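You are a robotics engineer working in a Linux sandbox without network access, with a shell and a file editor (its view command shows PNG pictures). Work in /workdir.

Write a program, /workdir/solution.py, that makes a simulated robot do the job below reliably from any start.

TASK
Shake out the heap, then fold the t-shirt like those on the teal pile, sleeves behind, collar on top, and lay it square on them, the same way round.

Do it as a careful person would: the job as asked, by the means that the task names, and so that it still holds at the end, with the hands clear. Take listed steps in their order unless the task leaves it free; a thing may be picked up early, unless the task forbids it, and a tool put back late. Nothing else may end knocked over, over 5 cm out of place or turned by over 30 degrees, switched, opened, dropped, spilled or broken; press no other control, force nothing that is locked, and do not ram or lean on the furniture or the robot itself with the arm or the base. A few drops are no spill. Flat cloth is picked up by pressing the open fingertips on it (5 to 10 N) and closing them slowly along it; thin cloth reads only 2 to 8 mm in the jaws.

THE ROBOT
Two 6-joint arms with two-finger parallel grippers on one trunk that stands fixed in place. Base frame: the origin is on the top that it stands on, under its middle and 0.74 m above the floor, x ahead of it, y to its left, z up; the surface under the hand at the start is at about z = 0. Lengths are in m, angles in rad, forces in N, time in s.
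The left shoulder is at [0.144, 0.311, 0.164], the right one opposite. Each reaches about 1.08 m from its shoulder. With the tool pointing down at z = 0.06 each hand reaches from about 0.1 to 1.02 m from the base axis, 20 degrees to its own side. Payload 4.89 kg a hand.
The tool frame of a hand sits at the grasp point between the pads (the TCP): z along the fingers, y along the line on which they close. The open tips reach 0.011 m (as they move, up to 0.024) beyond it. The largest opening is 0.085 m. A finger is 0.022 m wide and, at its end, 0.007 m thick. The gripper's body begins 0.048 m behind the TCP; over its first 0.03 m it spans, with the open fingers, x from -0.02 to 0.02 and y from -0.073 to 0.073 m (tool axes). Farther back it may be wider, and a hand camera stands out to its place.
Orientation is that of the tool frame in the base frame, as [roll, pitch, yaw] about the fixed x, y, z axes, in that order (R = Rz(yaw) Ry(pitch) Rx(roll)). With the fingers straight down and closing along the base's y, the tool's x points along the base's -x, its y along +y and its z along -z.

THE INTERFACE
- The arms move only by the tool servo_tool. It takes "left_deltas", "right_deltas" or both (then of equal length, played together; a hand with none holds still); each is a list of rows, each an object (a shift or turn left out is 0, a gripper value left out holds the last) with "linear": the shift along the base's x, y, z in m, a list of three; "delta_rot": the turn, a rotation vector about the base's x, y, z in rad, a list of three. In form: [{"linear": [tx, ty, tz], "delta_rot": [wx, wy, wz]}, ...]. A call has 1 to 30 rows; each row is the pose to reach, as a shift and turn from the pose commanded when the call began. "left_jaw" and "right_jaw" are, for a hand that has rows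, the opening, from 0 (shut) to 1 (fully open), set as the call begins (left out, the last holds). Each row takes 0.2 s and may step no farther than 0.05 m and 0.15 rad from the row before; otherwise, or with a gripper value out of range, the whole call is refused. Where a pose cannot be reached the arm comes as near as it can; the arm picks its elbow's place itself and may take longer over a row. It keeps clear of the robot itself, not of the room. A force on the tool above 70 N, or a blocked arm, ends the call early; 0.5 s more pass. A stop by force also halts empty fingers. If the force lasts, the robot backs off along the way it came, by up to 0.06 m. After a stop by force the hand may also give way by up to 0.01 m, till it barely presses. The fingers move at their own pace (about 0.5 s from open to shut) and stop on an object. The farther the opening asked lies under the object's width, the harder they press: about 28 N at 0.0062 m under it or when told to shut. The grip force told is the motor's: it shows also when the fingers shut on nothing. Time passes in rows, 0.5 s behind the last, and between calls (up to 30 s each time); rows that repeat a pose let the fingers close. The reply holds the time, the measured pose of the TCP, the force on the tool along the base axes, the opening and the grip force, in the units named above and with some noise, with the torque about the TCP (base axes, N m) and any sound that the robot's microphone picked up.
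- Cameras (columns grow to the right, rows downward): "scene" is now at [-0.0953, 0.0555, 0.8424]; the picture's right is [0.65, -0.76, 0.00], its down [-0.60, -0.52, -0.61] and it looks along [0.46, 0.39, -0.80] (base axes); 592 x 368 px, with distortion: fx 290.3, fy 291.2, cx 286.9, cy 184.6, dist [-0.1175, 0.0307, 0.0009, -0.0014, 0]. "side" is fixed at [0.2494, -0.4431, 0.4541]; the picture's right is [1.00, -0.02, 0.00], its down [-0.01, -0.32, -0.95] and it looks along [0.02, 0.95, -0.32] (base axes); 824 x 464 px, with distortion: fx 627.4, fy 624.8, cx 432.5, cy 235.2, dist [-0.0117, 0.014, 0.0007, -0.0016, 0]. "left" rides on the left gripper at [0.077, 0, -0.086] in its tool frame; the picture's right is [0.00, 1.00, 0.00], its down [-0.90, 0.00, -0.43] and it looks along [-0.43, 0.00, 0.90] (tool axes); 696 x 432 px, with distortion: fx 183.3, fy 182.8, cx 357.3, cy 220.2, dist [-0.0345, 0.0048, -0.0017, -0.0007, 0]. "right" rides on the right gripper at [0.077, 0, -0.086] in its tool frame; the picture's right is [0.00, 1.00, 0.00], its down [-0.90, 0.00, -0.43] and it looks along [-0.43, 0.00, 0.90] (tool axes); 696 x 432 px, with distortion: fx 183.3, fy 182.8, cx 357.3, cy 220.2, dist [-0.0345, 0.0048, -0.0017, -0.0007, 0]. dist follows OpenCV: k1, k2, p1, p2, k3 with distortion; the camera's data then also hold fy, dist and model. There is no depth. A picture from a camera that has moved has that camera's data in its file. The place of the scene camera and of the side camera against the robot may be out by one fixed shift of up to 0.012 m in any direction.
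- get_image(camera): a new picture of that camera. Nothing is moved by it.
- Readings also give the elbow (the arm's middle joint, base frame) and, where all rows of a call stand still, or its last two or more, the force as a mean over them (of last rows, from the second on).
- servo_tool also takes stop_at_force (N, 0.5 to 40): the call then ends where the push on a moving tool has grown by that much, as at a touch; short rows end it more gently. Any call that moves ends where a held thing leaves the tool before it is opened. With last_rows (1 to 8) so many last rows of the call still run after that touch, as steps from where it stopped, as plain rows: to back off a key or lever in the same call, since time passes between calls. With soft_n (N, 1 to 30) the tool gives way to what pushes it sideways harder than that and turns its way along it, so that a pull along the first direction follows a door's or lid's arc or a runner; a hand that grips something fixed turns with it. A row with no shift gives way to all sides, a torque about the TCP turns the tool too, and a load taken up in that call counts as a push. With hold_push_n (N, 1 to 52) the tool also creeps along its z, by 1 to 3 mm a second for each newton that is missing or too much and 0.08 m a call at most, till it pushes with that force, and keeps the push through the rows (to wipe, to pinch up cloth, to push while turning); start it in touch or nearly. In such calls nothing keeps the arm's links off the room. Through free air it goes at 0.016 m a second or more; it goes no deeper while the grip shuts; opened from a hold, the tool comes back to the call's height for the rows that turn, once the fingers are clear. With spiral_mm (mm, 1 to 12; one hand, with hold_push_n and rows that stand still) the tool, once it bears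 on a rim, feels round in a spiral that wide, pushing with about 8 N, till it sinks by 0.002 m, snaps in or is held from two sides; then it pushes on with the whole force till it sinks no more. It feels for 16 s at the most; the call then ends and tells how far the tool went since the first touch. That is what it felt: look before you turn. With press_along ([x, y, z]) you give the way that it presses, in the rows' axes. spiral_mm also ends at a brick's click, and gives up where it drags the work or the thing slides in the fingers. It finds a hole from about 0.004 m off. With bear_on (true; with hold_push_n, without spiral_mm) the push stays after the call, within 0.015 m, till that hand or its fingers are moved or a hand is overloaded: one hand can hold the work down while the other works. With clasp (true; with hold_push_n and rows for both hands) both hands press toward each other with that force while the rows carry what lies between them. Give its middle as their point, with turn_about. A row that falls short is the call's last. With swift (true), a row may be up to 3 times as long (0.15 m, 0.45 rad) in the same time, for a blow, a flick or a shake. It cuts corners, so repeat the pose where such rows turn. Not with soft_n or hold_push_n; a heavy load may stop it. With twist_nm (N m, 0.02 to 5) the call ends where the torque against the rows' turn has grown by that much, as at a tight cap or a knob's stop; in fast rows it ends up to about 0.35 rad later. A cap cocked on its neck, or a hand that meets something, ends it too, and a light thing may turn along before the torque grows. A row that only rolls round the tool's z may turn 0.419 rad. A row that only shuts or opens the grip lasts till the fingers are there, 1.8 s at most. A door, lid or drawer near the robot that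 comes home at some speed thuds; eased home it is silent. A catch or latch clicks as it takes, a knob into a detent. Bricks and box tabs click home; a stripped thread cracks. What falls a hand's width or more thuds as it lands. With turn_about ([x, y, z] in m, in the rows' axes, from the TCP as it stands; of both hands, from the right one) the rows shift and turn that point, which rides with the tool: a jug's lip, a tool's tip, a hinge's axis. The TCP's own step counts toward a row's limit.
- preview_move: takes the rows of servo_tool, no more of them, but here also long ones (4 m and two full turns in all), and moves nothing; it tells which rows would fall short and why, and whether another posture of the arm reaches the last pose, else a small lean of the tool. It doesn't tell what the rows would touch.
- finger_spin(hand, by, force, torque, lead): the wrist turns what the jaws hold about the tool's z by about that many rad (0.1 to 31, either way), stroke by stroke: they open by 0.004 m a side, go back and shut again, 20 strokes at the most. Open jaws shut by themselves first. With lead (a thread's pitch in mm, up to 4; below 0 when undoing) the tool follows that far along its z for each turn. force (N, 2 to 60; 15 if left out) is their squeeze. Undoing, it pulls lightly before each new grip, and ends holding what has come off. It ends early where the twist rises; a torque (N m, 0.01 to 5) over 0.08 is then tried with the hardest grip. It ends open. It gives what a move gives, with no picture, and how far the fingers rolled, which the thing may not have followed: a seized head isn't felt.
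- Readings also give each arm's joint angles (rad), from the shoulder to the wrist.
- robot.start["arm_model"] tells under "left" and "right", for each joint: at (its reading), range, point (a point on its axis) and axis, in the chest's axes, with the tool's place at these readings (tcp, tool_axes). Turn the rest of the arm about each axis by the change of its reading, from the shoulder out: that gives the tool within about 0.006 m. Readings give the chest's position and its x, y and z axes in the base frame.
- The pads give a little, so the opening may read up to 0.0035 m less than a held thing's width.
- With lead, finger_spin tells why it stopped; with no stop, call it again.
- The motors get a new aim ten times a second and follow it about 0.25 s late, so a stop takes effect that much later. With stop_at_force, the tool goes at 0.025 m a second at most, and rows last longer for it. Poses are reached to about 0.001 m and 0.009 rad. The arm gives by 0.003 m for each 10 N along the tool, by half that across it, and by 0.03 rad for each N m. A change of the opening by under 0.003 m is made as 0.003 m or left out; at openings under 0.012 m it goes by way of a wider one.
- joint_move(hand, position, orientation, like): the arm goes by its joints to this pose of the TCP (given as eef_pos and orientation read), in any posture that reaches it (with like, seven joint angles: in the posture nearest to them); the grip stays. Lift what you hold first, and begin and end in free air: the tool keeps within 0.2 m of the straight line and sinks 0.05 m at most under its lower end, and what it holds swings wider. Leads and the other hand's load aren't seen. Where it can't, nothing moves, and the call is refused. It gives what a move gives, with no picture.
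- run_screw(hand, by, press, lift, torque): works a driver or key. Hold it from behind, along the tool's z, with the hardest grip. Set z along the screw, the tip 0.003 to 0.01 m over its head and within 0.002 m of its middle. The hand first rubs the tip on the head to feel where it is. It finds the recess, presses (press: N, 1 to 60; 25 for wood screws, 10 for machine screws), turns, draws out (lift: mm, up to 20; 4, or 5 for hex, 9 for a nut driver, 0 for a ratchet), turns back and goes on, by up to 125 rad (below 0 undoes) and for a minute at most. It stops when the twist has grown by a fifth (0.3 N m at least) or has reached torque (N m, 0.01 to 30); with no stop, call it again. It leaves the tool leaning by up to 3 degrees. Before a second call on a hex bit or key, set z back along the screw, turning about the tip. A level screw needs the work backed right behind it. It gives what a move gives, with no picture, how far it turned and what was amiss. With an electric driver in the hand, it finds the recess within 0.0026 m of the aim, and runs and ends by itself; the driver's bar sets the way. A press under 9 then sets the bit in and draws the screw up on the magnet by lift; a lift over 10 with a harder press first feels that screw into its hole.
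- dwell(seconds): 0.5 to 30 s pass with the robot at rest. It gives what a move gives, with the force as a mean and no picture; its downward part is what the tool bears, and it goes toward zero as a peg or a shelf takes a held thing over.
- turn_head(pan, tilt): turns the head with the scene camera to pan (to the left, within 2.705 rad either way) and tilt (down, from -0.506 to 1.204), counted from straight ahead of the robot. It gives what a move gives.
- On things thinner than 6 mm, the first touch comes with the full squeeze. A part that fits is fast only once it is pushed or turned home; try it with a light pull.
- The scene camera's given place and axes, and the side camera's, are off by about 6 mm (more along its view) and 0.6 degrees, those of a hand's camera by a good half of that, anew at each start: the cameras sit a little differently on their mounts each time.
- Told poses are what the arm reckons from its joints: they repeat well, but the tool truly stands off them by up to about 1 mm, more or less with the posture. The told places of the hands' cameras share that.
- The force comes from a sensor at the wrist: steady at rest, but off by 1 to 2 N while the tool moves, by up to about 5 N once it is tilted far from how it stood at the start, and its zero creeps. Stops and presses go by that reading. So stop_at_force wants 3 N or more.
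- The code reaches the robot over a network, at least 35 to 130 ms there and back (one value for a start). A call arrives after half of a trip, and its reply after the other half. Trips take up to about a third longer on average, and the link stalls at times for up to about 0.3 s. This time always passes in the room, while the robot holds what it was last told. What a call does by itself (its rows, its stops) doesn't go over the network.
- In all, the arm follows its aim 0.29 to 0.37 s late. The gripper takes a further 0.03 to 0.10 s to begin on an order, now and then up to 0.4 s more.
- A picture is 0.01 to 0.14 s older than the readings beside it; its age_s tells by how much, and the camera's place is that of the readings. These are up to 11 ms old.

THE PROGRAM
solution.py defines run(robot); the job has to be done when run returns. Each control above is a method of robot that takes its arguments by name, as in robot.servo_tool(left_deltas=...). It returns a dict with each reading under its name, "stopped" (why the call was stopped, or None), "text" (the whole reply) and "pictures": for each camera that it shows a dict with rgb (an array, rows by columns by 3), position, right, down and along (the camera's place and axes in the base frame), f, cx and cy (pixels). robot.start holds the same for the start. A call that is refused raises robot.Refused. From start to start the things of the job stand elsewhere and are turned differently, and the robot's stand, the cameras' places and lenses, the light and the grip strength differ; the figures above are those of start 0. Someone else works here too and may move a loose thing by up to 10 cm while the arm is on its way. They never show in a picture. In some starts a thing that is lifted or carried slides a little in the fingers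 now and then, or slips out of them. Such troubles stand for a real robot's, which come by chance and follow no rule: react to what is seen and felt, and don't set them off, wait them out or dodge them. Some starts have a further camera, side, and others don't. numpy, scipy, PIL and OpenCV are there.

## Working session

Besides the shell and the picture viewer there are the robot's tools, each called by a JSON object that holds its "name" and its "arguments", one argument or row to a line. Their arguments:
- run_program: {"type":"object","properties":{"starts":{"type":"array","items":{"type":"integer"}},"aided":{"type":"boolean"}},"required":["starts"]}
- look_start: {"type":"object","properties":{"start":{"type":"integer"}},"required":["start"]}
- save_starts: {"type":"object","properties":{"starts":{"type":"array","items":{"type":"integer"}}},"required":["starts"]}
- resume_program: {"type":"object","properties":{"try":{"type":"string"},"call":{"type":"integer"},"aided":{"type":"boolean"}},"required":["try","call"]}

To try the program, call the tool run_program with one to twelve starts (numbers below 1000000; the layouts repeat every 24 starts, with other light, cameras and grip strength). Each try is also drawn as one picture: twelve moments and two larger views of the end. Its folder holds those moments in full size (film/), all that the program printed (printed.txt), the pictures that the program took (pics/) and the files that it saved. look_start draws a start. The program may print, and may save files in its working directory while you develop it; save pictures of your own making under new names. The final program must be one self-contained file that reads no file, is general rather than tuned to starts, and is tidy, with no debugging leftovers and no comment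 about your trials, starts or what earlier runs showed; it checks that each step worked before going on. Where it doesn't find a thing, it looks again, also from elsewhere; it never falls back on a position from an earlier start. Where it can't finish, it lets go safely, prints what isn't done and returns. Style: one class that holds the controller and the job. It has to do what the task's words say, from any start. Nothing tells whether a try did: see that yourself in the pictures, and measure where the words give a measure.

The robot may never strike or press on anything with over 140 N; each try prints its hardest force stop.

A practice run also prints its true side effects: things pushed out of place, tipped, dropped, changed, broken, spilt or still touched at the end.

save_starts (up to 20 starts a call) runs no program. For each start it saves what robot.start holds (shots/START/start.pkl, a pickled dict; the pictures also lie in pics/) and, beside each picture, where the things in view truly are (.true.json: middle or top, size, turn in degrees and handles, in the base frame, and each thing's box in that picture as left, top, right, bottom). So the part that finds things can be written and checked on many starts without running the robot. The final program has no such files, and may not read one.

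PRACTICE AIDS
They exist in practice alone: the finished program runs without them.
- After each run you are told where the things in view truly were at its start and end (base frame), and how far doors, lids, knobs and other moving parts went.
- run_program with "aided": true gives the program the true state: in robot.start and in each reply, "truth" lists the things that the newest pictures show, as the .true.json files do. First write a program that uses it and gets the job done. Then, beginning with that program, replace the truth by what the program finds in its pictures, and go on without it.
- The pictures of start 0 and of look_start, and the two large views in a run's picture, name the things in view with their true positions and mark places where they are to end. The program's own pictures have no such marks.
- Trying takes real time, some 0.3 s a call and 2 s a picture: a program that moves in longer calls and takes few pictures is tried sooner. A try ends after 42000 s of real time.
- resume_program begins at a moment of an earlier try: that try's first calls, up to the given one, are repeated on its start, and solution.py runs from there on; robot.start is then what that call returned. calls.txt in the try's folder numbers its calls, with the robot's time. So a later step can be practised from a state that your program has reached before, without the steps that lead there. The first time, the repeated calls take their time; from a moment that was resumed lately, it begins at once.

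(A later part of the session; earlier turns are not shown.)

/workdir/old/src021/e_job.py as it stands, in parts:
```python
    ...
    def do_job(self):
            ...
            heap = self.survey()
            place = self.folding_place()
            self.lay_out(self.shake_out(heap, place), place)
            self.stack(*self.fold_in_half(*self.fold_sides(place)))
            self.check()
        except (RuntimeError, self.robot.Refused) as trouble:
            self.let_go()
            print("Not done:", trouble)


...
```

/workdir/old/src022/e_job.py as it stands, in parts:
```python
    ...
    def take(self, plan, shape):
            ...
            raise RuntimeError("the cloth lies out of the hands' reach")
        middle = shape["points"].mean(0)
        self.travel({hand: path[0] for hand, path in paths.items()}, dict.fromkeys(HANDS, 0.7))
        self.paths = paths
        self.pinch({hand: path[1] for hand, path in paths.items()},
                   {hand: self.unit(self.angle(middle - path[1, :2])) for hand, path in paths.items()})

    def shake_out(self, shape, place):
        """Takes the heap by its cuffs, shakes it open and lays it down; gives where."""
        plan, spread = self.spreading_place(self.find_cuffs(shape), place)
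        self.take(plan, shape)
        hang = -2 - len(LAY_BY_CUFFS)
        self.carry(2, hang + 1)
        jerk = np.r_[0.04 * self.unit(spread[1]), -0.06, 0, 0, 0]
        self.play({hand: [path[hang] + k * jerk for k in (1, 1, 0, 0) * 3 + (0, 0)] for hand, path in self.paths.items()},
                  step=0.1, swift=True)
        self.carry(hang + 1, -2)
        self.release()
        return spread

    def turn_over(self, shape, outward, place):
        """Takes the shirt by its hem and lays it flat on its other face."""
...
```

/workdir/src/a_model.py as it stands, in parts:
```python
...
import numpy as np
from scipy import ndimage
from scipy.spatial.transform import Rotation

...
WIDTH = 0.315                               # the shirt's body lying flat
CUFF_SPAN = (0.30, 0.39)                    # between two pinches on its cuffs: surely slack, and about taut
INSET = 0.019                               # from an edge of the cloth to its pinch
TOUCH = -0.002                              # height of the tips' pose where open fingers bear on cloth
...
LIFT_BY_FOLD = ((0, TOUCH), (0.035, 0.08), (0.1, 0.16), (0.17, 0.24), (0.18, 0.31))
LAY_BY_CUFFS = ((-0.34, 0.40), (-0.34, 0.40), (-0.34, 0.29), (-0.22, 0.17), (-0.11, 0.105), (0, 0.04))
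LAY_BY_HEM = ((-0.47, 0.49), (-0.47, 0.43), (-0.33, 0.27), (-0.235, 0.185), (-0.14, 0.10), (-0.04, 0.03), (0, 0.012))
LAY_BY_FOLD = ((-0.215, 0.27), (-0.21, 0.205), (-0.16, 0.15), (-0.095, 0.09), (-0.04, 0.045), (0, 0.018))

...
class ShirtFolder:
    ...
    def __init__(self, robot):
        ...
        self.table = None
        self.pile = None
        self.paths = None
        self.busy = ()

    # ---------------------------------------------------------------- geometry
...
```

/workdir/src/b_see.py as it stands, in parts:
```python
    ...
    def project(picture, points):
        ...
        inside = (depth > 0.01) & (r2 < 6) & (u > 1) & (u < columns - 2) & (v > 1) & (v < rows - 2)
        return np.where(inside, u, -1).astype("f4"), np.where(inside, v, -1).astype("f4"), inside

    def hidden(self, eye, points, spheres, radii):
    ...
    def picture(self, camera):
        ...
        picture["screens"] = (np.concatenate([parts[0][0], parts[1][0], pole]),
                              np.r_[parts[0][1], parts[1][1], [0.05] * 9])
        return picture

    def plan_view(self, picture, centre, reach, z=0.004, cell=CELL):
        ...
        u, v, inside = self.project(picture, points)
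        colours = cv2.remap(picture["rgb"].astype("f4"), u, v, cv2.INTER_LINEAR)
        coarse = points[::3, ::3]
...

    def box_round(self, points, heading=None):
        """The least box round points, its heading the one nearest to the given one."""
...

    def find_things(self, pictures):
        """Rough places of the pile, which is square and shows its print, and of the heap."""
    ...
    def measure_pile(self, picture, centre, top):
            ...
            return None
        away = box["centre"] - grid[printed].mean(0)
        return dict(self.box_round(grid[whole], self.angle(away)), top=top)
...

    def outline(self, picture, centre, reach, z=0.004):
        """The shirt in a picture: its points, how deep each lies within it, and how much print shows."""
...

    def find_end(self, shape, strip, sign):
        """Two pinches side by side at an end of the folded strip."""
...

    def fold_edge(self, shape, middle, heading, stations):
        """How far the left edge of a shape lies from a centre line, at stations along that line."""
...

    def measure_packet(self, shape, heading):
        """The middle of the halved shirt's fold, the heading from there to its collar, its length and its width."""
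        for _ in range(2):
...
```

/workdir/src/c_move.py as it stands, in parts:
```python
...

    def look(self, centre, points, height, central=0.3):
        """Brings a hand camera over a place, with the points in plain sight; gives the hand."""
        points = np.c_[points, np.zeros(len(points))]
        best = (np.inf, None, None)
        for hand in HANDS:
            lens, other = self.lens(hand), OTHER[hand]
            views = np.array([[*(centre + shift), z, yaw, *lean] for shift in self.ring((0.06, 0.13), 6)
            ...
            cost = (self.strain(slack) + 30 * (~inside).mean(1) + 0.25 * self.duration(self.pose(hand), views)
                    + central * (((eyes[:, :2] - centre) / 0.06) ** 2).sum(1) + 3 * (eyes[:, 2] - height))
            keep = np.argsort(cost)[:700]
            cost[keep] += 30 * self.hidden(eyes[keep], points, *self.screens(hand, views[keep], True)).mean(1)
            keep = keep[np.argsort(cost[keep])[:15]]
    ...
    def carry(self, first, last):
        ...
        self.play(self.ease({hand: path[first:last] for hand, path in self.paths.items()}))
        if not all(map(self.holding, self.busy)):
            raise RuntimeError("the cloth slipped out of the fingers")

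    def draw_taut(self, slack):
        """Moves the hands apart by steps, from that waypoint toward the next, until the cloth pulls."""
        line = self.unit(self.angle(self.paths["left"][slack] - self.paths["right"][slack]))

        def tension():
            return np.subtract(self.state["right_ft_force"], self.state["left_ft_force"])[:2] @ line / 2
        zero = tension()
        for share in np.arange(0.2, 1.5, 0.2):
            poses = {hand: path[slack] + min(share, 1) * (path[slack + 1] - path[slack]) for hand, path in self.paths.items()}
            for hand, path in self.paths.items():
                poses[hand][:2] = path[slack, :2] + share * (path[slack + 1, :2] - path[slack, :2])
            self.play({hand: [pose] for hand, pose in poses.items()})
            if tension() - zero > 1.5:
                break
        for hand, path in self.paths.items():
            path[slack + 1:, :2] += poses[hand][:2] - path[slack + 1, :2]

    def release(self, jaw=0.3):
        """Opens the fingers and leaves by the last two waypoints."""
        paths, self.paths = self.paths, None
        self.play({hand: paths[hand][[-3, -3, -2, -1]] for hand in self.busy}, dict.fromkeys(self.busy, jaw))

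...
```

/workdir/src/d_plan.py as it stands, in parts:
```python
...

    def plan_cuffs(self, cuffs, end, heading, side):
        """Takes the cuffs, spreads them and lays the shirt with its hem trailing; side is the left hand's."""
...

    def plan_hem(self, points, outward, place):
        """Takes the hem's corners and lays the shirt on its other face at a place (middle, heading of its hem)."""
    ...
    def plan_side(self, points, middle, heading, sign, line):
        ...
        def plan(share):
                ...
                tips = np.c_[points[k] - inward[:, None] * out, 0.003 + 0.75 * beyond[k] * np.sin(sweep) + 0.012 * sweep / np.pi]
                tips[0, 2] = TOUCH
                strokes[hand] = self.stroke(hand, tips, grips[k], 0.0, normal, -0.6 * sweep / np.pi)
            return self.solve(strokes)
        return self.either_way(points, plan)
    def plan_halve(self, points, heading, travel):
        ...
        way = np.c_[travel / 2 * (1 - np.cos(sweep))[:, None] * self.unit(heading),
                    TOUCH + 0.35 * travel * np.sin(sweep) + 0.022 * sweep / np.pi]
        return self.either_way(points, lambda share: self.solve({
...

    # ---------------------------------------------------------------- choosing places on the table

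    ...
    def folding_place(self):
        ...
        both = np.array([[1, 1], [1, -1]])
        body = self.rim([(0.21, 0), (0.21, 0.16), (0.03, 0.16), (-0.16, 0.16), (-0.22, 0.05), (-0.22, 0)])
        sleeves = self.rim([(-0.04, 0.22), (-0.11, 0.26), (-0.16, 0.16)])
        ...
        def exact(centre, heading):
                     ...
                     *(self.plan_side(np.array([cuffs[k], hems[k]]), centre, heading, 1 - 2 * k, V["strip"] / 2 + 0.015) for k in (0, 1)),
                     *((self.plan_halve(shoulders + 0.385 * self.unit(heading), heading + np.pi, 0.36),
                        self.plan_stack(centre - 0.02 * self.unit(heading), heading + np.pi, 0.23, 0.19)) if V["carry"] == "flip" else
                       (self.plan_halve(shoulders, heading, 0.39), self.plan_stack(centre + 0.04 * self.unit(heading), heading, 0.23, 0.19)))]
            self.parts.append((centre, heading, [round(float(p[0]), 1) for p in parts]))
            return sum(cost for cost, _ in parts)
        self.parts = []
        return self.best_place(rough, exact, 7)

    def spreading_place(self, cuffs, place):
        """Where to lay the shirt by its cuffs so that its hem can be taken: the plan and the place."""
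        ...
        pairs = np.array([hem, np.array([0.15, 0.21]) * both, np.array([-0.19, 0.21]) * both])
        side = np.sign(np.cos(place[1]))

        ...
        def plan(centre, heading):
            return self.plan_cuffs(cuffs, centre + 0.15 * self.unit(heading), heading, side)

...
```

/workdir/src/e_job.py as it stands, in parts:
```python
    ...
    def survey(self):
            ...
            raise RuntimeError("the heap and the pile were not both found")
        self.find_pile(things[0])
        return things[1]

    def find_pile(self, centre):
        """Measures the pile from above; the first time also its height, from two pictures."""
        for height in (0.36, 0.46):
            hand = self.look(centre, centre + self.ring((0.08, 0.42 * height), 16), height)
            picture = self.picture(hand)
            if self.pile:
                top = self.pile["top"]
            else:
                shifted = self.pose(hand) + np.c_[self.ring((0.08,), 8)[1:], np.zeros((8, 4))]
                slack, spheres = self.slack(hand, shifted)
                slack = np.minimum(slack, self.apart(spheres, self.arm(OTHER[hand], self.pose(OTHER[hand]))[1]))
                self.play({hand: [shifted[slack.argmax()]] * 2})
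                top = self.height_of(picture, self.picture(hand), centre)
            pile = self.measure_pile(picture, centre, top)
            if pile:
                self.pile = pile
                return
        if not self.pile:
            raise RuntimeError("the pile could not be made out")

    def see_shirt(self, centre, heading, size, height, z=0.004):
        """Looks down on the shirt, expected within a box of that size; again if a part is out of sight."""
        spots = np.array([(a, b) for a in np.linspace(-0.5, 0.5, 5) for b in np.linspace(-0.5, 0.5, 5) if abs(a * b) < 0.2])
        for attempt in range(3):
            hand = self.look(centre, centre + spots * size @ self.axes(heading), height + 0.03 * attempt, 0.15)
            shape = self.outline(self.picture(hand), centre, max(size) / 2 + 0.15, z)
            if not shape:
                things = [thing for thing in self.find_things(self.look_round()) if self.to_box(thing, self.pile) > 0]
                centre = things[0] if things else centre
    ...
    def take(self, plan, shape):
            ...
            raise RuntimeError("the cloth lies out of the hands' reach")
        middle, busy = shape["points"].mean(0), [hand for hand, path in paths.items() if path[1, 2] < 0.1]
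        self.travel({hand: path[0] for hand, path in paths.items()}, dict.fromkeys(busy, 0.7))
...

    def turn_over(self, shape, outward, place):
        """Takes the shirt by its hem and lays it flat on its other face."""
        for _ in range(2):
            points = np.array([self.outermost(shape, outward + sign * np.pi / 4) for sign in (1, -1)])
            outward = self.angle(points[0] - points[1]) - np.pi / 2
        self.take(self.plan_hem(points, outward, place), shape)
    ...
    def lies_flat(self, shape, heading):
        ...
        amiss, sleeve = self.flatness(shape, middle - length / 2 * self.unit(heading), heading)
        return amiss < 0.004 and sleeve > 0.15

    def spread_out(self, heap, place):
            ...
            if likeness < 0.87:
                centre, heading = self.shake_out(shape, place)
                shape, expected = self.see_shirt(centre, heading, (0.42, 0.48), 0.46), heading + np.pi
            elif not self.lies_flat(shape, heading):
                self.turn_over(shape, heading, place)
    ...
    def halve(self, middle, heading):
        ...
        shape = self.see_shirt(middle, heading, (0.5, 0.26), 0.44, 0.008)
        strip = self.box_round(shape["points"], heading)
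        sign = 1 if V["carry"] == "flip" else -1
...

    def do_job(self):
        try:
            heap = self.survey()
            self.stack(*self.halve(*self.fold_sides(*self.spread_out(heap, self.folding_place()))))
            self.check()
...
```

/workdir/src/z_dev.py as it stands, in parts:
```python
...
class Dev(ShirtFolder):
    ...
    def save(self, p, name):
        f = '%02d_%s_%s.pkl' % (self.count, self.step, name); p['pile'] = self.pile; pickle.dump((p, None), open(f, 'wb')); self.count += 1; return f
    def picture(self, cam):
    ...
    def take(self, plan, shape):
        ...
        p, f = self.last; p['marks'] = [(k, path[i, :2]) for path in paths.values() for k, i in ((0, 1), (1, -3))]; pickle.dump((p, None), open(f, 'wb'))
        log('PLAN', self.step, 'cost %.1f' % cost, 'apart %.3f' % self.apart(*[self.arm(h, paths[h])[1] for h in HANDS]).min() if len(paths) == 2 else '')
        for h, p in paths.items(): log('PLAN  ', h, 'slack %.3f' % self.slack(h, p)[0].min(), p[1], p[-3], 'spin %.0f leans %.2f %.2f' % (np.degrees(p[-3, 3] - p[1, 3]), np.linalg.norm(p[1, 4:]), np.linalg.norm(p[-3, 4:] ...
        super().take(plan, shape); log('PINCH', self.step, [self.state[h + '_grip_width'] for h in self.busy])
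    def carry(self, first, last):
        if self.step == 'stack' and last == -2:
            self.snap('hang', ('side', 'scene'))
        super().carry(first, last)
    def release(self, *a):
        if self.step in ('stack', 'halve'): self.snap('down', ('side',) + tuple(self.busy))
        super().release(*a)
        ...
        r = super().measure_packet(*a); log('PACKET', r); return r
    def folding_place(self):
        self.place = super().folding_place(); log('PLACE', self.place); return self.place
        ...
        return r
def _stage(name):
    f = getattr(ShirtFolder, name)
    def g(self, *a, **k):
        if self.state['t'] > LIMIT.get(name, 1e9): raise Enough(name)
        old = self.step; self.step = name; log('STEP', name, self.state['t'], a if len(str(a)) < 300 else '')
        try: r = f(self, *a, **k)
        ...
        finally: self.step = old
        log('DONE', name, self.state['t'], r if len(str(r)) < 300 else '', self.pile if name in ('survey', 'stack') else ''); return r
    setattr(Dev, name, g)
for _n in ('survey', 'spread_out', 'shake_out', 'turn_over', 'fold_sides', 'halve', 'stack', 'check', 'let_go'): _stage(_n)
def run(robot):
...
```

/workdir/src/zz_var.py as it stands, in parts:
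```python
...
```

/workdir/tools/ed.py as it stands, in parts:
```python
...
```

```bash
cd /workdir && cat > tools/bundle.py <<'EOF'
"""bundle.py run: hand camera mount errors from all pictures that show the pile's print"""
from off import *
import json,os
from scipy.optimize import least_squares
from PIL import Image
s=parked()
def rd(f):
    p=json.load(open(f)); p['rgb']=np.array(Image.open(f[:-4]+'png').convert('RGB'))
    for k in('position','right','down','along'): p[k]=np.array(p[k])
    p['screens']=(np.array([[9.,9,9]]),np.array([.01])); p['hand']=f.split('_')[-1][:-5]; p['n']=int(os.path.basename(f)[:3]); return p
def fix(p,e):
    A=np.array([p[k] for k in('right','down','along')]); B=Rotation.from_rotvec(e[3:]).as_matrix()@A
    return dict(p,position=p['position']+e[:3]@A,right=B[0],down=B[1],along=B[2])
def truth(n):
    T=[t for f in glob.glob('/workdir/shots/%d/pics/*.true.json'%n) for t in json.load(open(f))['things'] if 'folded' in t['name']]
    return max(T,key=lambda t:t['centre'][2]) if T else None
if __name__=='__main__':
  for d in sorted(glob.glob('/workdir/runs/'+sys.argv[1]+'*')):
    n=int(d.split('start')[1]); pile=load(sorted(glob.glob(d+'/*spread_out_look.pkl'))[0])[0]['pile']; c=pile['centre']
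    P=[rd(f) for f in sorted(glob.glob(d+'/pics/*t.json'))]; last=P[-1]['n']; P=[p for p in P if p['n']<last-8 and np.linalg.norm(p['position'][:2]-c)<0.45 and p['position'][2]>0.25]
    ref=min(P,key=lambda p:np.linalg.norm(p['position'][:2]-c)+0.001*p['n']); cell=0.001
    marks=c+np.array([(-.03,0),(-.08,.05),(-.08,-.05),(0,.05),(0,-.05)])@s.axes(pile['heading'])
    obs=[]
    for p in P:
        for k,m in enumerate(marks):
            _,a,sa=s.plan_view(ref,m,0.0275,0.04,cell); _,b,sb=s.plan_view(p,m,0.0525,0.04,cell)
            r=cv2.matchTemplate(cv2.GaussianBlur(b[...,0],(0,0),1.5),cv2.GaussianBlur(a[...,0],(0,0),1.5),cv2.TM_CCOEFF_NORMED); r=cv2.resize(r,None,fx=5,fy=5,interpolation=cv2.INTER_CUBIC)
            ij=np.array(np.unravel_index(r.argmax(),r.shape)); q=m+(ij-(np.array(r.shape)-1)/2)*cell/5
            if r.max()>0.85 and sb.all():
                u,v,_=s.project(p,np.r_[q,0.04][None]); obs.append((p,k,np.r_[u,v].astype(float),q-m))
    def proj(p,X):
        dd=X-p['position']; x,y=dd@p['right']/(dd@p['along']),dd@p['down']/(dd@p['along']); k1,k2,p1,p2,_=p['dist']; r2=x*x+y*y; rad=1+r2*(k1+r2*k2)
        return np.array([p['f']*(x*rad+2*p1*x*y+p2*(r2+2*x*x))+p['cx'],p['fy']*(y*rad+p1*(r2+2*y*y)+2*p2*x*y)+p['cy']])
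    def res(x,prior=True):
        E={'left':x[:6],'right':x[6:12]}; X=np.c_[marks+x[13:].reshape(-1,2),np.full(5,0.04+x[12])]
        r=np.concatenate([(proj(fix(p,E[p['hand']]),X[k])-uv)/0.4 for p,k,uv,_ in obs])
        return np.r_[r,x[:12]/np.tile([.0035,.0035,.005,.006,.006,.006],2),x[12:]/0.05] if prior else r*0.4
    x=least_squares(res,np.zeros(23),x_scale=0.003,loss='soft_l1').x; t=truth(n)
    star=marks[0]+x[13:15]
    print(n,'views',sorted({(p['n'],p['hand'][0]) for p,*_ in obs}),'rms %.2f px'%np.sqrt((res(x,False)**2).mean()),'z %.3f'%(0.04+x[12]))
    print('    L',x[:6]*1000,'R',x[6:12]*1000,'shift of ref',x[13:15]*1000,'raw err',1000*(c-t['centre'][:2]),'fixed err',1000*(c+x[13:15]-t['centre'][:2]))
EOF
tools/py tools/bundle.py 024
```

```text
0 views [(13, 'r'), (15, 'r'), (41, 'l'), (55, 'l'), (58, 'l'), (70, 'l'), (82, 'l'), (84, 'l'), (99, 'r')] rms 0.28 px z 0.036Traceback (most recent call last):
  File "/workdir/tools/bundle.py", line 41, in <module>
    print('    L',x[:6]*1000,'R',x[6:12]*1000,'shift of ref',x[13:15]*1000,'raw err',1000*(c-t['centre'][:2]),'fixed err',1000*(c+x[13:15]-t['centre'][:2]))
                                                                                             ~^^^^^^^^^^
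TypeError: 'NoneType' object is not subscriptable
```

```bash
cd /workdir && sed -i "s/return max(T,key=lambda t:t\['centre'\]\[2\]) if T else None/return max(T,key=lambda t:t['centre'][2]) if T else {'centre':[np.nan]*3,'yaw':np.nan}/" tools/bundle.py && tools/py tools/bundle.py 024; tools/py - <<'EOF'
import sys; sys.path.insert(0,'/workdir/tools')
from bundle import *
for n in range(24):
    T={tuple(t['centre']+[t['yaw']]) for f in glob.glob('/workdir/shots/%d/pics/*.true.json'%n) for t in json.load(open(f))['things'] if 'folded' in t['name']}
    print(n,sorted(T,key=lambda t:-t[2]))
EOF
```

```text
0 views [(13, 'r'), (15, 'r'), (41, 'l'), (55, 'l'), (58, 'l'), (70, 'l'), (82, 'l'), (84, 'l'), (99, 'r')] rms 0.28 px z 0.036
    L [ 4.041 -2.495 -6.744 -3.526 -0.327 -4.371] R [ 2.697 -0.165  1.009  4.137 -3.138  9.046] shift of ref [0.222 2.389] raw err [nan nan] fixed err [nan nan]
1 views [(13, 'r'), (15, 'r'), (41, 'r'), (75, 'l'), (88, 'l'), (103, 'r')] rms 0.24 px z 0.038
    L [ 0.926  0.333  0.403  0.024 -0.717 -2.276] R [ 0.688  0.861 -1.908  2.05   1.582 -1.842] shift of ref [-0.02   1.777] raw err [nan nan] fixed err [nan nan]
11 views [(13, 'r'), (15, 'r'), (56, 'r'), (96, 'r'), (98, 'l')] rms 0.27 px z 0.036
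    L [ 3.185  0.49  -0.011 -0.247  3.003 -2.156] R [ 1.683 -1.793  2.772  1.645  6.734  2.79 ] shift of ref [-0.77  -1.368] raw err [nan nan] fixed err [nan nan]
12 views [(12, 'r'), (15, 'r'), (42, 'r'), (60, 'r'), (101, 'r')] rms 0.22 px z 0.038
    L [0. 0. 0. 0. 0. 0.] R [-3.606 -0.123  2.39   0.173  4.265 -2.605] shift of ref [-0.727 -4.801] raw err [nan nan] fixed err [nan nan]
13 views [(0, 'l'), (9, 'l'), (12, 'l'), (15, 'l'), (40, 'r'), (55, 'l'), (68, 'l')] rms 0.22 px z 0.038
    L [-0.983 -1.622 -1.024  3.402  2.809  0.299] R [ 1.326 -2.389 -1.345 -4.728 -1.59  -1.554] shift of ref [ 0.314 -3.115] raw err [-0.205  3.452] fixed err [0.108 0.337]
16 views [(0, 'l'), (9, 'l'), (12, 'l'), (15, 'l'), (57, 'l'), (70, 'r'), (98, 'l')] rms 0.22 px z 0.037
    L [-2.527  0.091  9.795  4.146  4.295 -1.225] R [ 3.626  1.761 -2.309  0.479 -3.853 -2.059] shift of ref [3.899 1.559] raw err [-3.453 -3.485] fixed err [ 0.445 -1.926]
17 views [(12, 'r'), (15, 'r'), (56, 'r'), (97, 'r')] rms 0.19 px z 0.036
    L [0. 0. 0. 0. 0. 0.] R [-0.456 -0.469  2.369 -3.274  2.975  0.754] shift of ref [ 0.142 -2.396] raw err [nan nan] fixed err [nan nan]
2 views [(12, 'r'), (15, 'r'), (68, 'l'), (96, 'r')] rms 0.17 px z 0.036
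    L [-0.449 -1.005 -1.201 -1.308  0.395 -0.216] R [ 1.154 -0.072 -2.194 -1.77  -1.811  0.266] shift of ref [-2.919 -0.194] raw err [nan nan] fixed err [nan nan]
20 views [(12, 'r'), (15, 'r'), (40, 'l'), (72, 'l'), (85, 'l'), (100, 'r'), (102, 'l')] rms 0.25 px z 0.037
    L [-0.819  0.715  5.321 -0.284  4.168 -3.997] R [-0.045  0.625  6.921  3.93   0.177  3.286] shift of ref [ 3.298 -4.332] raw err [nan nan] fixed err [nan nan]
3 views [(0, 'l'), (9, 'l'), (12, 'l'), (15, 'l'), (56, 'r'), (69, 'r'), (81, 'r'), (97, 'l'), (99, 'r'), (101, 'r')] rms 0.24 px z 0.035
    L [-0.728  3.379  7.936  1.683 -3.167 -3.708] R [ 1.35  -0.445 -5.689  6.705 -4.75  -5.513] shift of ref [4.544 4.991] raw err [-2.467 -7.389] fixed err [ 2.077 -2.398]
4 views [(12, 'l'), (15, 'l'), (73, 'r'), (103, 'l')] rms 0.08 px z 0.038
    L [-0.852 -1.031 -1.496 -2.59  -0.335  2.941] R [ 0.492  0.394  0.294  0.654 -0.504 -0.843] shift of ref [-2.299 -0.642] raw err [nan nan] fixed err [nan nan]
9 views [(0, 'l'), (9, 'l'), (13, 'l'), (15, 'l'), (18, 'r'), (37, 'r'), (53, 'l'), (67, 'r'), (79, 'l'), (95, 'l'), (97, 'r'), (99, 'r')] rms 0.37 px z 0.037
    L [-2.891  2.551 -2.249  3.289  9.608 -1.377] R [0.398 1.955 2.745 1.199 0.471 3.077] shift of ref [ 4.743 -6.078] raw err [-5.   2.5] fixed err [-0.257 -3.578]
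0 []
1 []
2 []
3 [(0.386, 0.198, 0.031, 81.0), (0.379, 0.205, 0.01, 80.0)]
4 []
5 [(0.327, 0.027, 0.031, 124.0), (0.319, 0.026, 0.01, 123.0)]
6 []
7 []
8 []
9 [(0.38, 0.118, 0.031, 91.0), (0.372, 0.116, 0.01, 90.0)]
10 []
11 []
12 []
13 [(0.416, 0.19, 0.031, 87.0), (0.408, 0.192, 0.01, 85.0)]
14 []
15 [(0.278, 0.037, 0.031, 158.0), (0.276, 0.031, 0.01, 157.0)]
16 [(0.377, 0.182, 0.031, 75.0), (0.371, 0.185, 0.01, 74.0)]
17 []
18 []
19 []
20 []
21 [(0.353, 0.182, 0.031, 84.0), (0.346, 0.186, 0.01, 83.0)]
22 [(0.388, 0.197, 0.031, 73.0), (0.382, 0.199, 0.01, 71.0)]
23 [(0.354, 0.112, 0.031, 102.0), (0.346, 0.103, 0.01, 101.0)]
```

```bash
cd /workdir && cat > tools/t1.py <<'EOF'
from off import *
s=parked(); ims=[]; W=500;R=0.15
for n in (4,2,3):
  d='/workdir/runs/024_start%d'%n
  for f,z in ((sorted(glob.glob(d+'/*stack_look.pkl'))[0],0.037),(sorted(glob.glob(d+'/*check_look.pkl'))[0],0.052)):
    p=load(f)[0]; P=load(sorted(glob.glob(d+'/*check_look.pkl'))[0])[0]['pile']; ax=s.axes(P['heading']); t=np.linspace(R,-R,W)
    loc=np.stack(np.meshgrid(t,t,indexing='ij'),-1); pts=np.concatenate([P['centre']+loc@ax,np.full((W,W,1),z)],-1)
    u,v,ins=s.project(p,pts); col=cv2.remap(p['rgb'].astype('f4'),u,v,cv2.INTER_CUBIC)
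    im=np.ascontiguousarray(np.clip(col*1.5,0,255).astype('u1')[...,::-1])
    for k in range(-2,3): cv2.line(im,(0,W//2+int(k*0.05*W/2/R)),(20,W//2+int(k*0.05*W/2/R)),(0,0,255))
    ims.append(im)
cv2.imwrite('/workdir/view/a.png',montage(ims[::2]+ims[1::2],3,W,['']*6))
EOF
tools/py tools/t1.py
```

```text
(no output)
```

View /workdir/view/a.png

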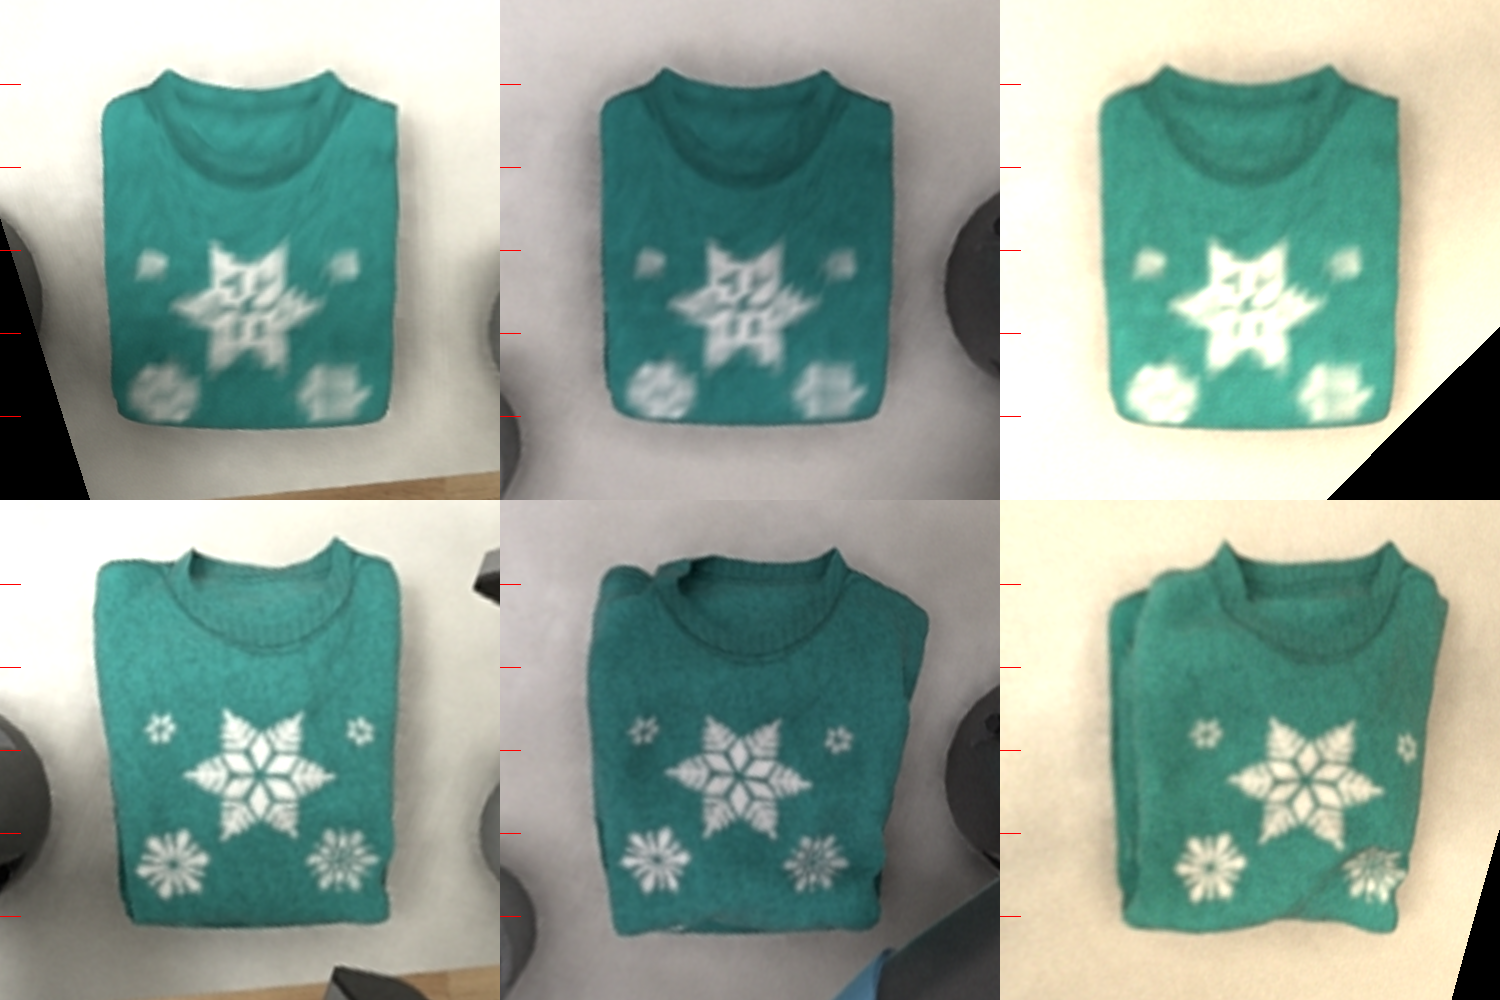

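```bash
cd /workdir && cp -r src old/src024b && cat > tools/e25.py <<'EOF'
from ed import *
# ---- model
sub('a_model.py','from scipy import ndimage\n','from scipy import ndimage, optimize\n')
sub('a_model.py','''CUFF_SPAN = (0.30, 0.39)                    # between two pinches on its cuffs: surely slack, and about taut
''','''CUFF_SPAN = 0.39                            # between two pinches on its cuffs when it is taut
PACKET = 0.014                              # thickness of the folded shirt
''')
cut('a_model.py','LAY_BY_CUFFS =','LAY_BY_HEM','')
cut('a_model.py','LAY_BY_FOLD =','\n\nclass','''LAY_BY_FOLD = ((-0.215, 0.27), (-0.21, 0.205), (-0.16, 0.15), (-0.095, 0.092), (-0.04, 0.055), (0, 0.034))

# Spots of the print on a folded shirt, from its middle toward the collar and to the left.
PRINT_SPOTS = np.array([(-0.03, 0), (-0.075, 0.045), (-0.075, -0.045), (-0.01, 0.045), (-0.01, -0.045)])

V = {"carry": "fold", "strip": 0.165, "slant": 0.0}
''')
sub('a_model.py','''        self.pile = None
''','''        self.pile = None
        self.mounts = {}
''')
# ---- see
sub('b_see.py','''        return np.where(inside, u, -1).astype("f4"), np.where(inside, v, -1).astype("f4"), inside
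''','''        return np.where(inside, u, -1), np.where(inside, v, -1), inside

    @staticmethod
    def remount(picture, error):
        """The picture with its camera shifted and turned a little, in the camera's own axes."""
        axes = np.array([picture[key] for key in ("right", "down", "along")])
        right, down, along = Rotation.from_rotvec(error[3:]).as_matrix() @ axes
        return dict(picture, position=picture["position"] + error[:3] @ axes, right=right, down=down, along=along)
''')
sub('b_see.py','''[0.05] * 9])
        return picture
''','''[0.05] * 9])
        return self.remount(picture, self.mounts.get(camera, np.zeros(6)))
''')
sub('b_see.py','.astype("f4"), u, v, cv2','.astype("f4"), u.astype("f4"), v.astype("f4"), cv2')
cut('b_see.py','    def box_round(','    def find_things','''    def box_round(self, points):
        """The least box round points."""
        heading = np.radians(cv2.minAreaRect((points * 1000).astype("f4"))[2])
        local = points @ self.axes(heading).T
        low, high = local.min(0), local.max(0)
        return {"centre": (low + high) / 2 @ self.axes(heading), "heading": heading, "size": high - low + CELL}

    def fit_box(self, points, heading, span=(0.12, 0.75)):
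        """A box round points, lined up with their sides over a span of their length."""
        for _ in range(3):
            along, across = (points @ self.axes(heading).T).T
            middle, stations = (along.min() + along.max()) / 2, along.min() + np.ptp(along) * np.linspace(*span, 12)
            edges = np.array([np.percentile(across[abs(along - s) < 0.006], (0, 100)) for s in stations])
            slope, offset = np.polyfit(stations - middle, edges.mean(1), 1)
            centre, heading = np.array([middle, offset]) @ self.axes(heading), heading + slope
        return {"centre": centre, "heading": heading, "size": np.array([np.ptp(along), np.ptp(edges, axis=1).mean()])}

''')
cut('b_see.py','        away = box["centre"]','    def outline','''        away = self.angle(box["centre"] - grid[printed].mean(0))
        heading = away + self.wrap(4 * (box["heading"] - away)) / 4
        return dict(self.fit_box(grid[whole], heading), top=top, picture=picture)

    def find_print(self, picture, z):
        """The spots of the pile's print, where a picture shows them on a level, and how well, up to 1."""
        def patch(source, spot, reach, level):
            _, colours, seen = self.plan_view(source, spot, reach, level, 0.001)
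            return cv2.GaussianBlur(colours[..., 0], (0, 0), 2), seen
        spots = self.pile["centre"] + PRINT_SPOTS @ self.axes(self.pile["heading"])
        found, scores = [], []
        for spot in spots:
            wide, seen = patch(picture, spot, 0.0575, z)
            fit = cv2.matchTemplate(wide, patch(self.pile["picture"], spot, 0.0275, self.pile["top"])[0], cv2.TM_CCOEFF_NORMED)
            fit = cv2.resize(fit, None, fx=5, fy=5, interpolation=cv2.INTER_CUBIC)
            shift = np.unravel_index(fit.argmax(), fit.shape) - (np.array(fit.shape) - 1) / 2
            found.append(spot + 0.0002 * shift)
            scores.append(fit.max() * (seen.mean() > 0.9))
        return spots, np.array(found), np.array(scores)

    def fit_mounts(self, views):
        """How the hand cameras truly sit, and the height of the pile, from views (hand, picture) of its print."""
        top, sightings = self.pile["top"], []
        for hand, picture in views:
            spots, found, scores = self.find_print(picture, top)
            pixels = np.array(self.project(picture, np.c_[found, [top] * len(found)])[:2])
            sightings.append((HANDS.index(hand), picture, pixels, scores > 0.85))
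        spread = np.r_[[0.0035, 0.0035, 0.005, 0.006, 0.006, 0.006] * 2, [0.03] * (1 + spots.size)]

        def misfit(x):
            x = x * spread
            points = np.c_[spots + x[13:].reshape(-1, 2), [top + x[12]] * len(spots)]
            errors = [(self.project(self.remount(picture, x[6 * k:6 * k + 6]), points)[:2] - pixels)[:, good].ravel()
                      for k, picture, pixels, good in sightings]
            return np.concatenate([*errors, 0.4 * x / spread])
        fit = optimize.least_squares(misfit, np.zeros(len(spread)), loss="soft_l1", f_scale=0.8)
        if abs(fit.x[:12]).max() > 4 or fit.fun.std() > 1:
            return None
        x = fit.x * spread
        return {"left": x[:6], "right": x[6:12]}, top + x[12]

''')
cut('b_see.py','    def find_end(','    def fold_edge','''    def find_end(self, shape, box, sign):
        """Two pinches side by side at an end of the folded shirt."""
        axes = self.axes(box["heading"])
        local = (shape["points"] - box["centre"]) @ axes.T * [sign, 1]
        sides = np.array([1, -1]) * np.clip(box["size"][1] / 2 - 0.027, 0.045, 0.065)
        along = np.mean([local[abs(local[:, 1] - side) < 0.004, 0].max() for side in sides]) - INSET
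        return box["centre"] + np.c_[[sign * along] * 2, sides] @ axes

    def find_corners(self, shape, heading, splay=np.pi / 4):
        """The two outer corners at an end of an outline, each as its pinch and outward heading."""
        return [(self.outermost(shape, heading + a), heading + a) for a in (splay, -splay)]

''')
cut('b_see.py','\n    def measure_packet',None,'')
# ---- move
sub('c_move.py','''    def look(self, centre, points, height, central=0.3):
        """Brings a hand camera over a place, with the points in plain sight; gives the hand."""''','''    def look(self, centre, points, height, central=0.3, hands=HANDS, shun=()):
        """Brings a hand camera over a place, with the points in plain sight and its yaw far from those to shun; gives the hand."""''')
sub('c_move.py','''        for hand in HANDS:
            lens, other''','''        for hand in hands:
            lens, other''')
sub('c_move.py','''3 * (eyes[:, 2] - height))
''','''3 * (eyes[:, 2] - height)
                    + sum(1.5 * np.cos(views[:, 3] - yaw) for yaw in shun))
''')
cut('c_move.py','    def draw_taut','    def release','''    def draw_taut(self, slack):
        """Moves the hands apart by steps, from that waypoint toward the next, until the cloth pulls."""
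        left, right = self.paths["left"], self.paths["right"]
        line, span = self.unit(self.angle(left[slack] - right[slack])), np.linalg.norm((left - right)[slack:slack + 2, :2], axis=1)

        def tension():
            return np.subtract(self.state["right_ft_force"], self.state["left_ft_force"])[:2] @ line / 2
        zero = tension()
        for share in np.arange(0.02, CUFF_SPAN + 0.05 - span[0], 0.02) / (span[1] - span[0]):
            shares = np.r_[share, share, [min(share, 1)] * 4]
            poses = {hand: path[slack] + shares * (path[slack + 1] - path[slack]) for hand, path in self.paths.items()}
            self.play({hand: [pose] for hand, pose in poses.items()})
            if tension() - zero > 1.5:
                break
        for hand, path in self.paths.items():
            path[slack + 1:, :2] += poses[hand][:2] - path[slack + 1, :2]

''')
sub('c_move.py','''        if not all(map(self.holding, self.busy)):''','''        if not all(map(self.holding, HANDS)):''')
sub('c_move.py','''for hand in self.busy}, dict.fromkeys(self.busy, jaw))''','''for hand in HANDS}, dict.fromkeys(HANDS, jaw))''')
sub('a_model.py','        self.busy = ()\n','')
# ---- plan
cut('d_plan.py','    def plan_cuffs','    def plan_hem','''    def plan_shake(self, corners, level, drop, end, heading, side):
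        """Takes two corners, spreads them with the shirt hanging down by drop, and lays it with its free end trailing.

        side is the left hand's side of the heading."""
        points = np.array([point for point, _ in corners])
        slack = min(np.linalg.norm(points[0] - points[1]), CUFF_SPAN - 0.09)
        spans = np.repeat([slack, CUFF_SPAN if drop < 0.4 else slack + 0.03], (1, 5))
        lift = np.c_[[0, 0, 0], level + np.array([0.002, 0.15, drop - 0.04])]
        lay = [(-drop, drop + 0.06)] * 2 + [(-drop, drop - 0.05), (-0.22, 0.17), (-0.11, 0.105), (0, 0.04)]

        def plan(share):
            line = points[share["left"]] - points[share["right"]]
            tips, turn, cost = self.route(points, np.zeros(2), lift, end, (self.angle(side * line) - np.pi / 2, heading), spans / 2, lay)
            found = self.solve({hand: self.stroke(hand, tips[k], [(corners[k][1] + a, 0.15 * abs(a)) for a in (-0.8, 0, 0.8, 1.57)], turn)
                                for hand, k in share.items()})
            return found[0] + cost + 0.5 * turn[-1] ** 2, found[1]
        return self.either_way(points, plan)

''')
sub('d_plan.py','''                tips[0, 2] = TOUCH
''','''                tips[0, 2] = TOUCH
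                tips[:, :2] += (k == 0) * V["slant"] * np.outer(1 - np.cos(sweep), self.unit(heading)) / 2
''')
cut('d_plan.py','                    TOUCH + 0.35 * travel','    # ---------------------------------------------------------------- choosing','''                    TOUCH + 0.38 * travel * np.sin(sweep) + 0.032 * sweep / np.pi]
        return self.either_way(points, lambda share: self.solve({
            hand: self.stroke(hand, np.r_[points[k], 0] + way, [(heading + np.pi, 0)], 0.0, heading, 0.5 * sweep / np.pi)
            for hand, k in share.items()}))

    def plan_stack(self, points, heading):
        """Takes the packet at two points of its fold and lays it on the pile, its collar landing first."""
        pile = self.pile
        end = pile["centre"] - (pile["size"][0] / 2 - 0.04) * self.unit(pile["heading"])
        tips, turn, cost = self.route(points, self.unit(heading), LIFT_BY_FOLD, end,
                                      (heading + np.pi * (V["carry"] == "fold"), pile["heading"] + np.pi),
                                      np.linalg.norm(points[0] - points[1]) / 2, np.add(LAY_BY_FOLD, [0, pile["top"]]))
        total, paths = self.either_way(points, lambda share: self.solve({
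            hand: self.stroke(hand, tips[k], [(heading + np.pi, 0)], turn, roll=0.15) for hand, k in share.items()}))
        return total + cost + 0.1 * turn[-1] ** 2, paths

''')
sub('d_plan.py','''body = self.rim([(0.21, 0), (0.21, 0.16),''','''body = self.rim([(0.235, 0), (0.235, 0.08), (0.21, 0.16),''')
cut('d_plan.py','''                     *((self.plan_halve(shoulders + 0.385''','''            self.parts.append((centre, heading, [round(float(p[0]), 1) for p in parts]))
            return sum(cost for cost, _ in parts)
        self.parts = []
        return self.best''','''                     *((self.plan_halve(shoulders + 0.385 * self.unit(heading), heading + np.pi, 0.36),
                        self.plan_stack(shoulders + 0.173 * self.unit(heading), heading + np.pi)) if V["carry"] == "flip" else
                       (self.plan_halve(shoulders, heading, 0.375), self.plan_stack(shoulders + 0.215 * self.unit(heading), heading)))]
''')
cut('d_plan.py','    def spreading_place','        side = np.sign(np.cos','''    def spreading_place(self, corners, level, drop, place):
        """Where to lay the shirt after shaking it so that its free end can be taken: the plan and the place."""
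        both, longer = np.array([[1, 1], [1, -1]]), np.array([drop / 0.34, 1])
        body = self.rim([(-0.17, 0), (-0.17, 0.16), (0, 0.16)]) * longer
        top = self.rim([(0.06, 0.2), (0.14, 0.22), (0.14, 0)]) * longer
        hem = np.array([-0.14, 0.14]) * both * longer
        pairs = np.array([hem, np.array([0.15, 0.21]) * both * longer, np.array([-0.19, 0.21]) * both * longer])
''')
sub('d_plan.py','self.plan_cuffs(cuffs, centre + 0.15 * self.unit(heading), heading, side)','self.plan_shake(corners, level, drop, centre + 0.15 * longer[0] * self.unit(heading), heading, side)')
# ---- job
sub('e_job.py','''        self.find_pile(things[0])
        return''','''        self.calibrate(things[0])
        return''')
cut('e_job.py','    def find_pile','    def see_shirt','''    def find_pile(self, centre):
        """Measures the pile from above; gives the hand that saw it."""
        for height in (0.36, 0.46):
            hand = self.look(centre, centre + self.ring((0.08, 0.42 * height), 16), height)
            pile = self.measure_pile(self.picture(hand), centre, self.pile["top"] if self.pile else 0.04)
            if pile:
                self.pile = pile
                return hand
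        raise RuntimeError("the pile could not be made out")

    def calibrate(self, centre):
        """Looks at the pile from several sides with both hands, to learn its height and how the cameras sit."""
        for _ in range(2):
            first = self.find_pile(centre)
            centre, views = self.pile["centre"], [(first, self.pile["picture"])]
            for hand, count in ((first, 2), (OTHER[first], 3)):
                yaws = [self.pose(hand)[3]] if hand == first else []
                for shift in self.ring((0.1,), count)[1:]:
                    self.look(centre + shift, centre + self.ring((0.06, 0.12), 8), 0.36, 0.15, [hand], yaws)
                    yaws.append(self.pose(hand)[3])
                    views.append((hand, self.picture(hand)))
            fit = self.fit_mounts(views)
            if fit:
                self.mounts, top = fit
                self.pile = self.measure_pile(self.remount(views[0][1], self.mounts[first]), centre, top) or self.pile
                return

''')
cut('e_job.py','        middle, busy = shape','    def turn_over','''        middle = shape["points"].mean(0)
        self.travel({hand: path[0] for hand, path in paths.items()}, dict.fromkeys(HANDS, 0.7))
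        self.paths = paths
        self.pinch({hand: path[1] for hand, path in paths.items()},
                   {hand: self.unit(self.angle(middle - path[1, :2])) for hand, path in paths.items()})

    def shake_out(self, shape, corners, drop, place, level=0.0):
        """Takes the shirt by two corners, shakes it open and lays it down; gives its outline and its free end's heading."""
        plan, (centre, heading) = self.spreading_place(corners, level, drop, place)
        self.take(plan, shape)
        self.carry(2, -7)
        self.draw_taut(-8)
        jerk = np.r_[0.04 * self.unit(heading), -0.06, 0, 0, 0]
        self.play({hand: [path[-7] + k * jerk for k in (1, 1, 0, 0) * 3 + (0, 0)] for hand, path in self.paths.items()},
                  step=0.1, swift=True)
        self.carry(-6, -2)
        self.release()
        return self.see_shirt(centre, heading, (drop + 0.08, 0.48), 0.46), heading + np.pi

''')
sub('e_job.py','''            points = np.array([self.outermost(shape, outward + sign * np.pi / 4) for sign in (1, -1)])
''','''            points = np.array([point for point, _ in self.find_corners(shape, outward)])
''')
cut('e_job.py','                centre, heading = self.shake_out','            elif not self.lies_flat','''                shape, expected = self.shake_out(shape, self.find_cuffs(shape), 0.34, place)
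''')
sub('e_job.py','sleeve > 0.15','sleeve > 0.18')
cut('e_job.py','        strip = self.box_round(shape','    def do_job','''        strip = self.fit_box(shape["points"], heading, (0.15, 0.9))
        sign = 1 if V["carry"] == "flip" else -1
        points, ahead, length = self.find_end(shape, strip, sign), self.unit(strip["heading"]), self.pile["size"][0] + 0.005
        neck = strip["centre"] - strip["size"][0] / 2 * ahead
        heading = strip["heading"] + np.pi * (sign > 0)
        self.take(self.plan_halve(points, heading, 2 * abs(length + (0.015 if sign > 0 else -0.005) - (points[0] - neck) @ ahead)), shape)
        self.carry(2, -2)
        self.release()
        return neck + length * ahead + length / 2 * self.unit(heading), heading

    def stack(self, middle, heading):
        """Lays the packet on the pile, collar over collar."""
        self.find_pile(self.pile["centre"])
        shape = self.see_shirt(middle, heading, (0.3, 0.26), 0.38, 0.012)
        packet = self.fit_box(shape["points"], heading)
        self.take(self.plan_stack(self.find_end(shape, packet, -1), packet["heading"]), shape)
        hang = -2 - len(LAY_BY_FOLD)
        self.carry(2, hang + 1)
        self.call("dwell", seconds=0.5)
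        self.carry(hang + 1, -2)
        self.release(0.35)

    def check(self):
        """The outline of the shirt on the pile, and what is amiss with it."""
        pile = self.pile
        picture = self.picture(self.look(pile["centre"], pile["centre"] + self.ring((0.08, 0.16), 8), 0.38))
        grid, colours, seen = self.plan_view(picture, pile["centre"], 0.3, pile["top"] + PACKET / 2)
        whole = ndimage.binary_fill_holes(self.blobs(grid, self.teal(colours, seen), 0.01)[0])
        shape = {"points": grid[whole], "depth": ndimage.distance_transform_edt(whole)[whole] * CELL - CELL / 2}
        spots, found, scores = self.find_print(picture, pile["top"] + PACKET)
        return shape, self.to_box(shape["points"], pile).max(), (found - spots) @ self.axes(pile["heading"]).T, scores

    def take_off(self, shape, place):
        """Takes the shirt off the pile by its shoulders and shakes it out."""
        corners = [(point, self.pile["heading"]) for point in self.find_end(shape, self.pile, 1)]
        return self.shake_out(shape, corners, 0.44, place, self.pile["top"] + 0.008)

''')
cut('e_job.py','            self.stack(*self.halve','        except','''            place = self.folding_place()
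            self.stack(*self.halve(*self.fold_sides(*self.spread_out(heap, place))))
            shape, trailing = self.take_off(self.check()[0], place)
            if self.find_hem(shape, trailing)[1] < 0.87:
                shape, trailing = self.shake_out(shape, self.find_corners(shape, trailing), 0.44, place)
                self.find_hem(shape, trailing + np.pi)
''')
# ---- dev
sub('z_dev.py',"p['pile'] = self.pile;","p['pile'] = self.pile and {k: v for k, v in self.pile.items() if k != 'picture'};")
sub('z_dev.py',"for h in self.busy])","for h in HANDS])")
sub('z_dev.py',"('side',) + tuple(self.busy))","('side', 'scene'))")
cut('z_dev.py','    def measure_packet','    def folding_place','''    def fit_mounts(self, views):
        r = super().fit_mounts(views); log('MOUNTS', r and ({k: 1000 * v for k, v in r[0].items()}, r[1]), [self.find_print(p, self.pile['top'])[2] for _, p in views]); return r
    def check(self):
        self.step = 'check'; r = super().check(); log('CHECK', self.state['t'], 'over %.3f' % r[1], 'shift', r[2].mean(0), 'worst', abs(r[2]).max(0), 'scores', r[3]); return r
''')
cut('z_dev.py','    def box_round','def _stage','''    def fit_box(self, *a):
        r = super().fit_box(*a); log('BOX', self.step, r['centre'], '%.3f' % r['heading'], r['size']); return r
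''')
sub('z_dev.py',"self.pile if name in ('survey', 'stack') else ''","[self.pile[k] for k in ('centre', 'heading', 'size', 'top')] if name in ('survey', 'stack') else ''")
sub('z_dev.py',"'stack', 'check', 'let_go'","'stack', 'take_off', 'let_go'")
sub('z_dev.py',"if self.state['t'] > LIMIT.get(name, 1e9): raise Enough(name)","if self.state['t'] > LIMIT.get((self.step, name), 1e9): raise Enough(name)")
sub('z_dev.py',"old = self.step; self.step = name;","old = self.step; self.step = name if old not in ('take_off', 'check') or name != 'shake_out' else 'redo';")
open('/workdir/src/zz_var.py','w').write('''STARTS = {2: ('fold', .165, 0), 6: ('fold', .165, 0), 21: ('fold', .165, 0), 8: ('fold', .165, .03), 3: ('fold', .165, .03), 10: ('fold', .165, .03),
          11: ('flip', .165, 0), 14: ('flip', .165, 0), 22: ('flip', .165, 0), 18: ('flip', .165, .03), 9: ('flip', .165, .03), 15: ('flip', .165, .03)}
LIMIT = {('spread_out', 'shake_out'): 100, ('spread_out', 'turn_over'): 140, ('check', 'take_off'): 250, ('check', 'shake_out'): 270}
def variant(n):
    V.update(zip(('carry', 'strip', 'slant'), STARTS.get(n, STARTS[2])))
    log('VARIANT', V)
''')
EOF
cd tools && ../tools/py e25.py && cd .. && cat src/*.py > solution.py && tools/py -c "import ast;ast.parse(open('solution.py').read())" && grep -n "box_round\|busy\|height_of\|LAY_BY_CUFFS" src/*.py tools/mock.py
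```

```text
src/b_see.py:142:    def box_round(self, points):
src/b_see.py:169:            box = self.box_round(grid[filled])
src/b_see.py:184:        box = self.box_round(grid[whole])
src/e_job.py:61:                box = self.box_round(shape["points"])
tools/mock.py:28:                if k[h+'_jaw']==0: m.got=np.array([s.pose(x)[:2] for x in m.job.busy])
```

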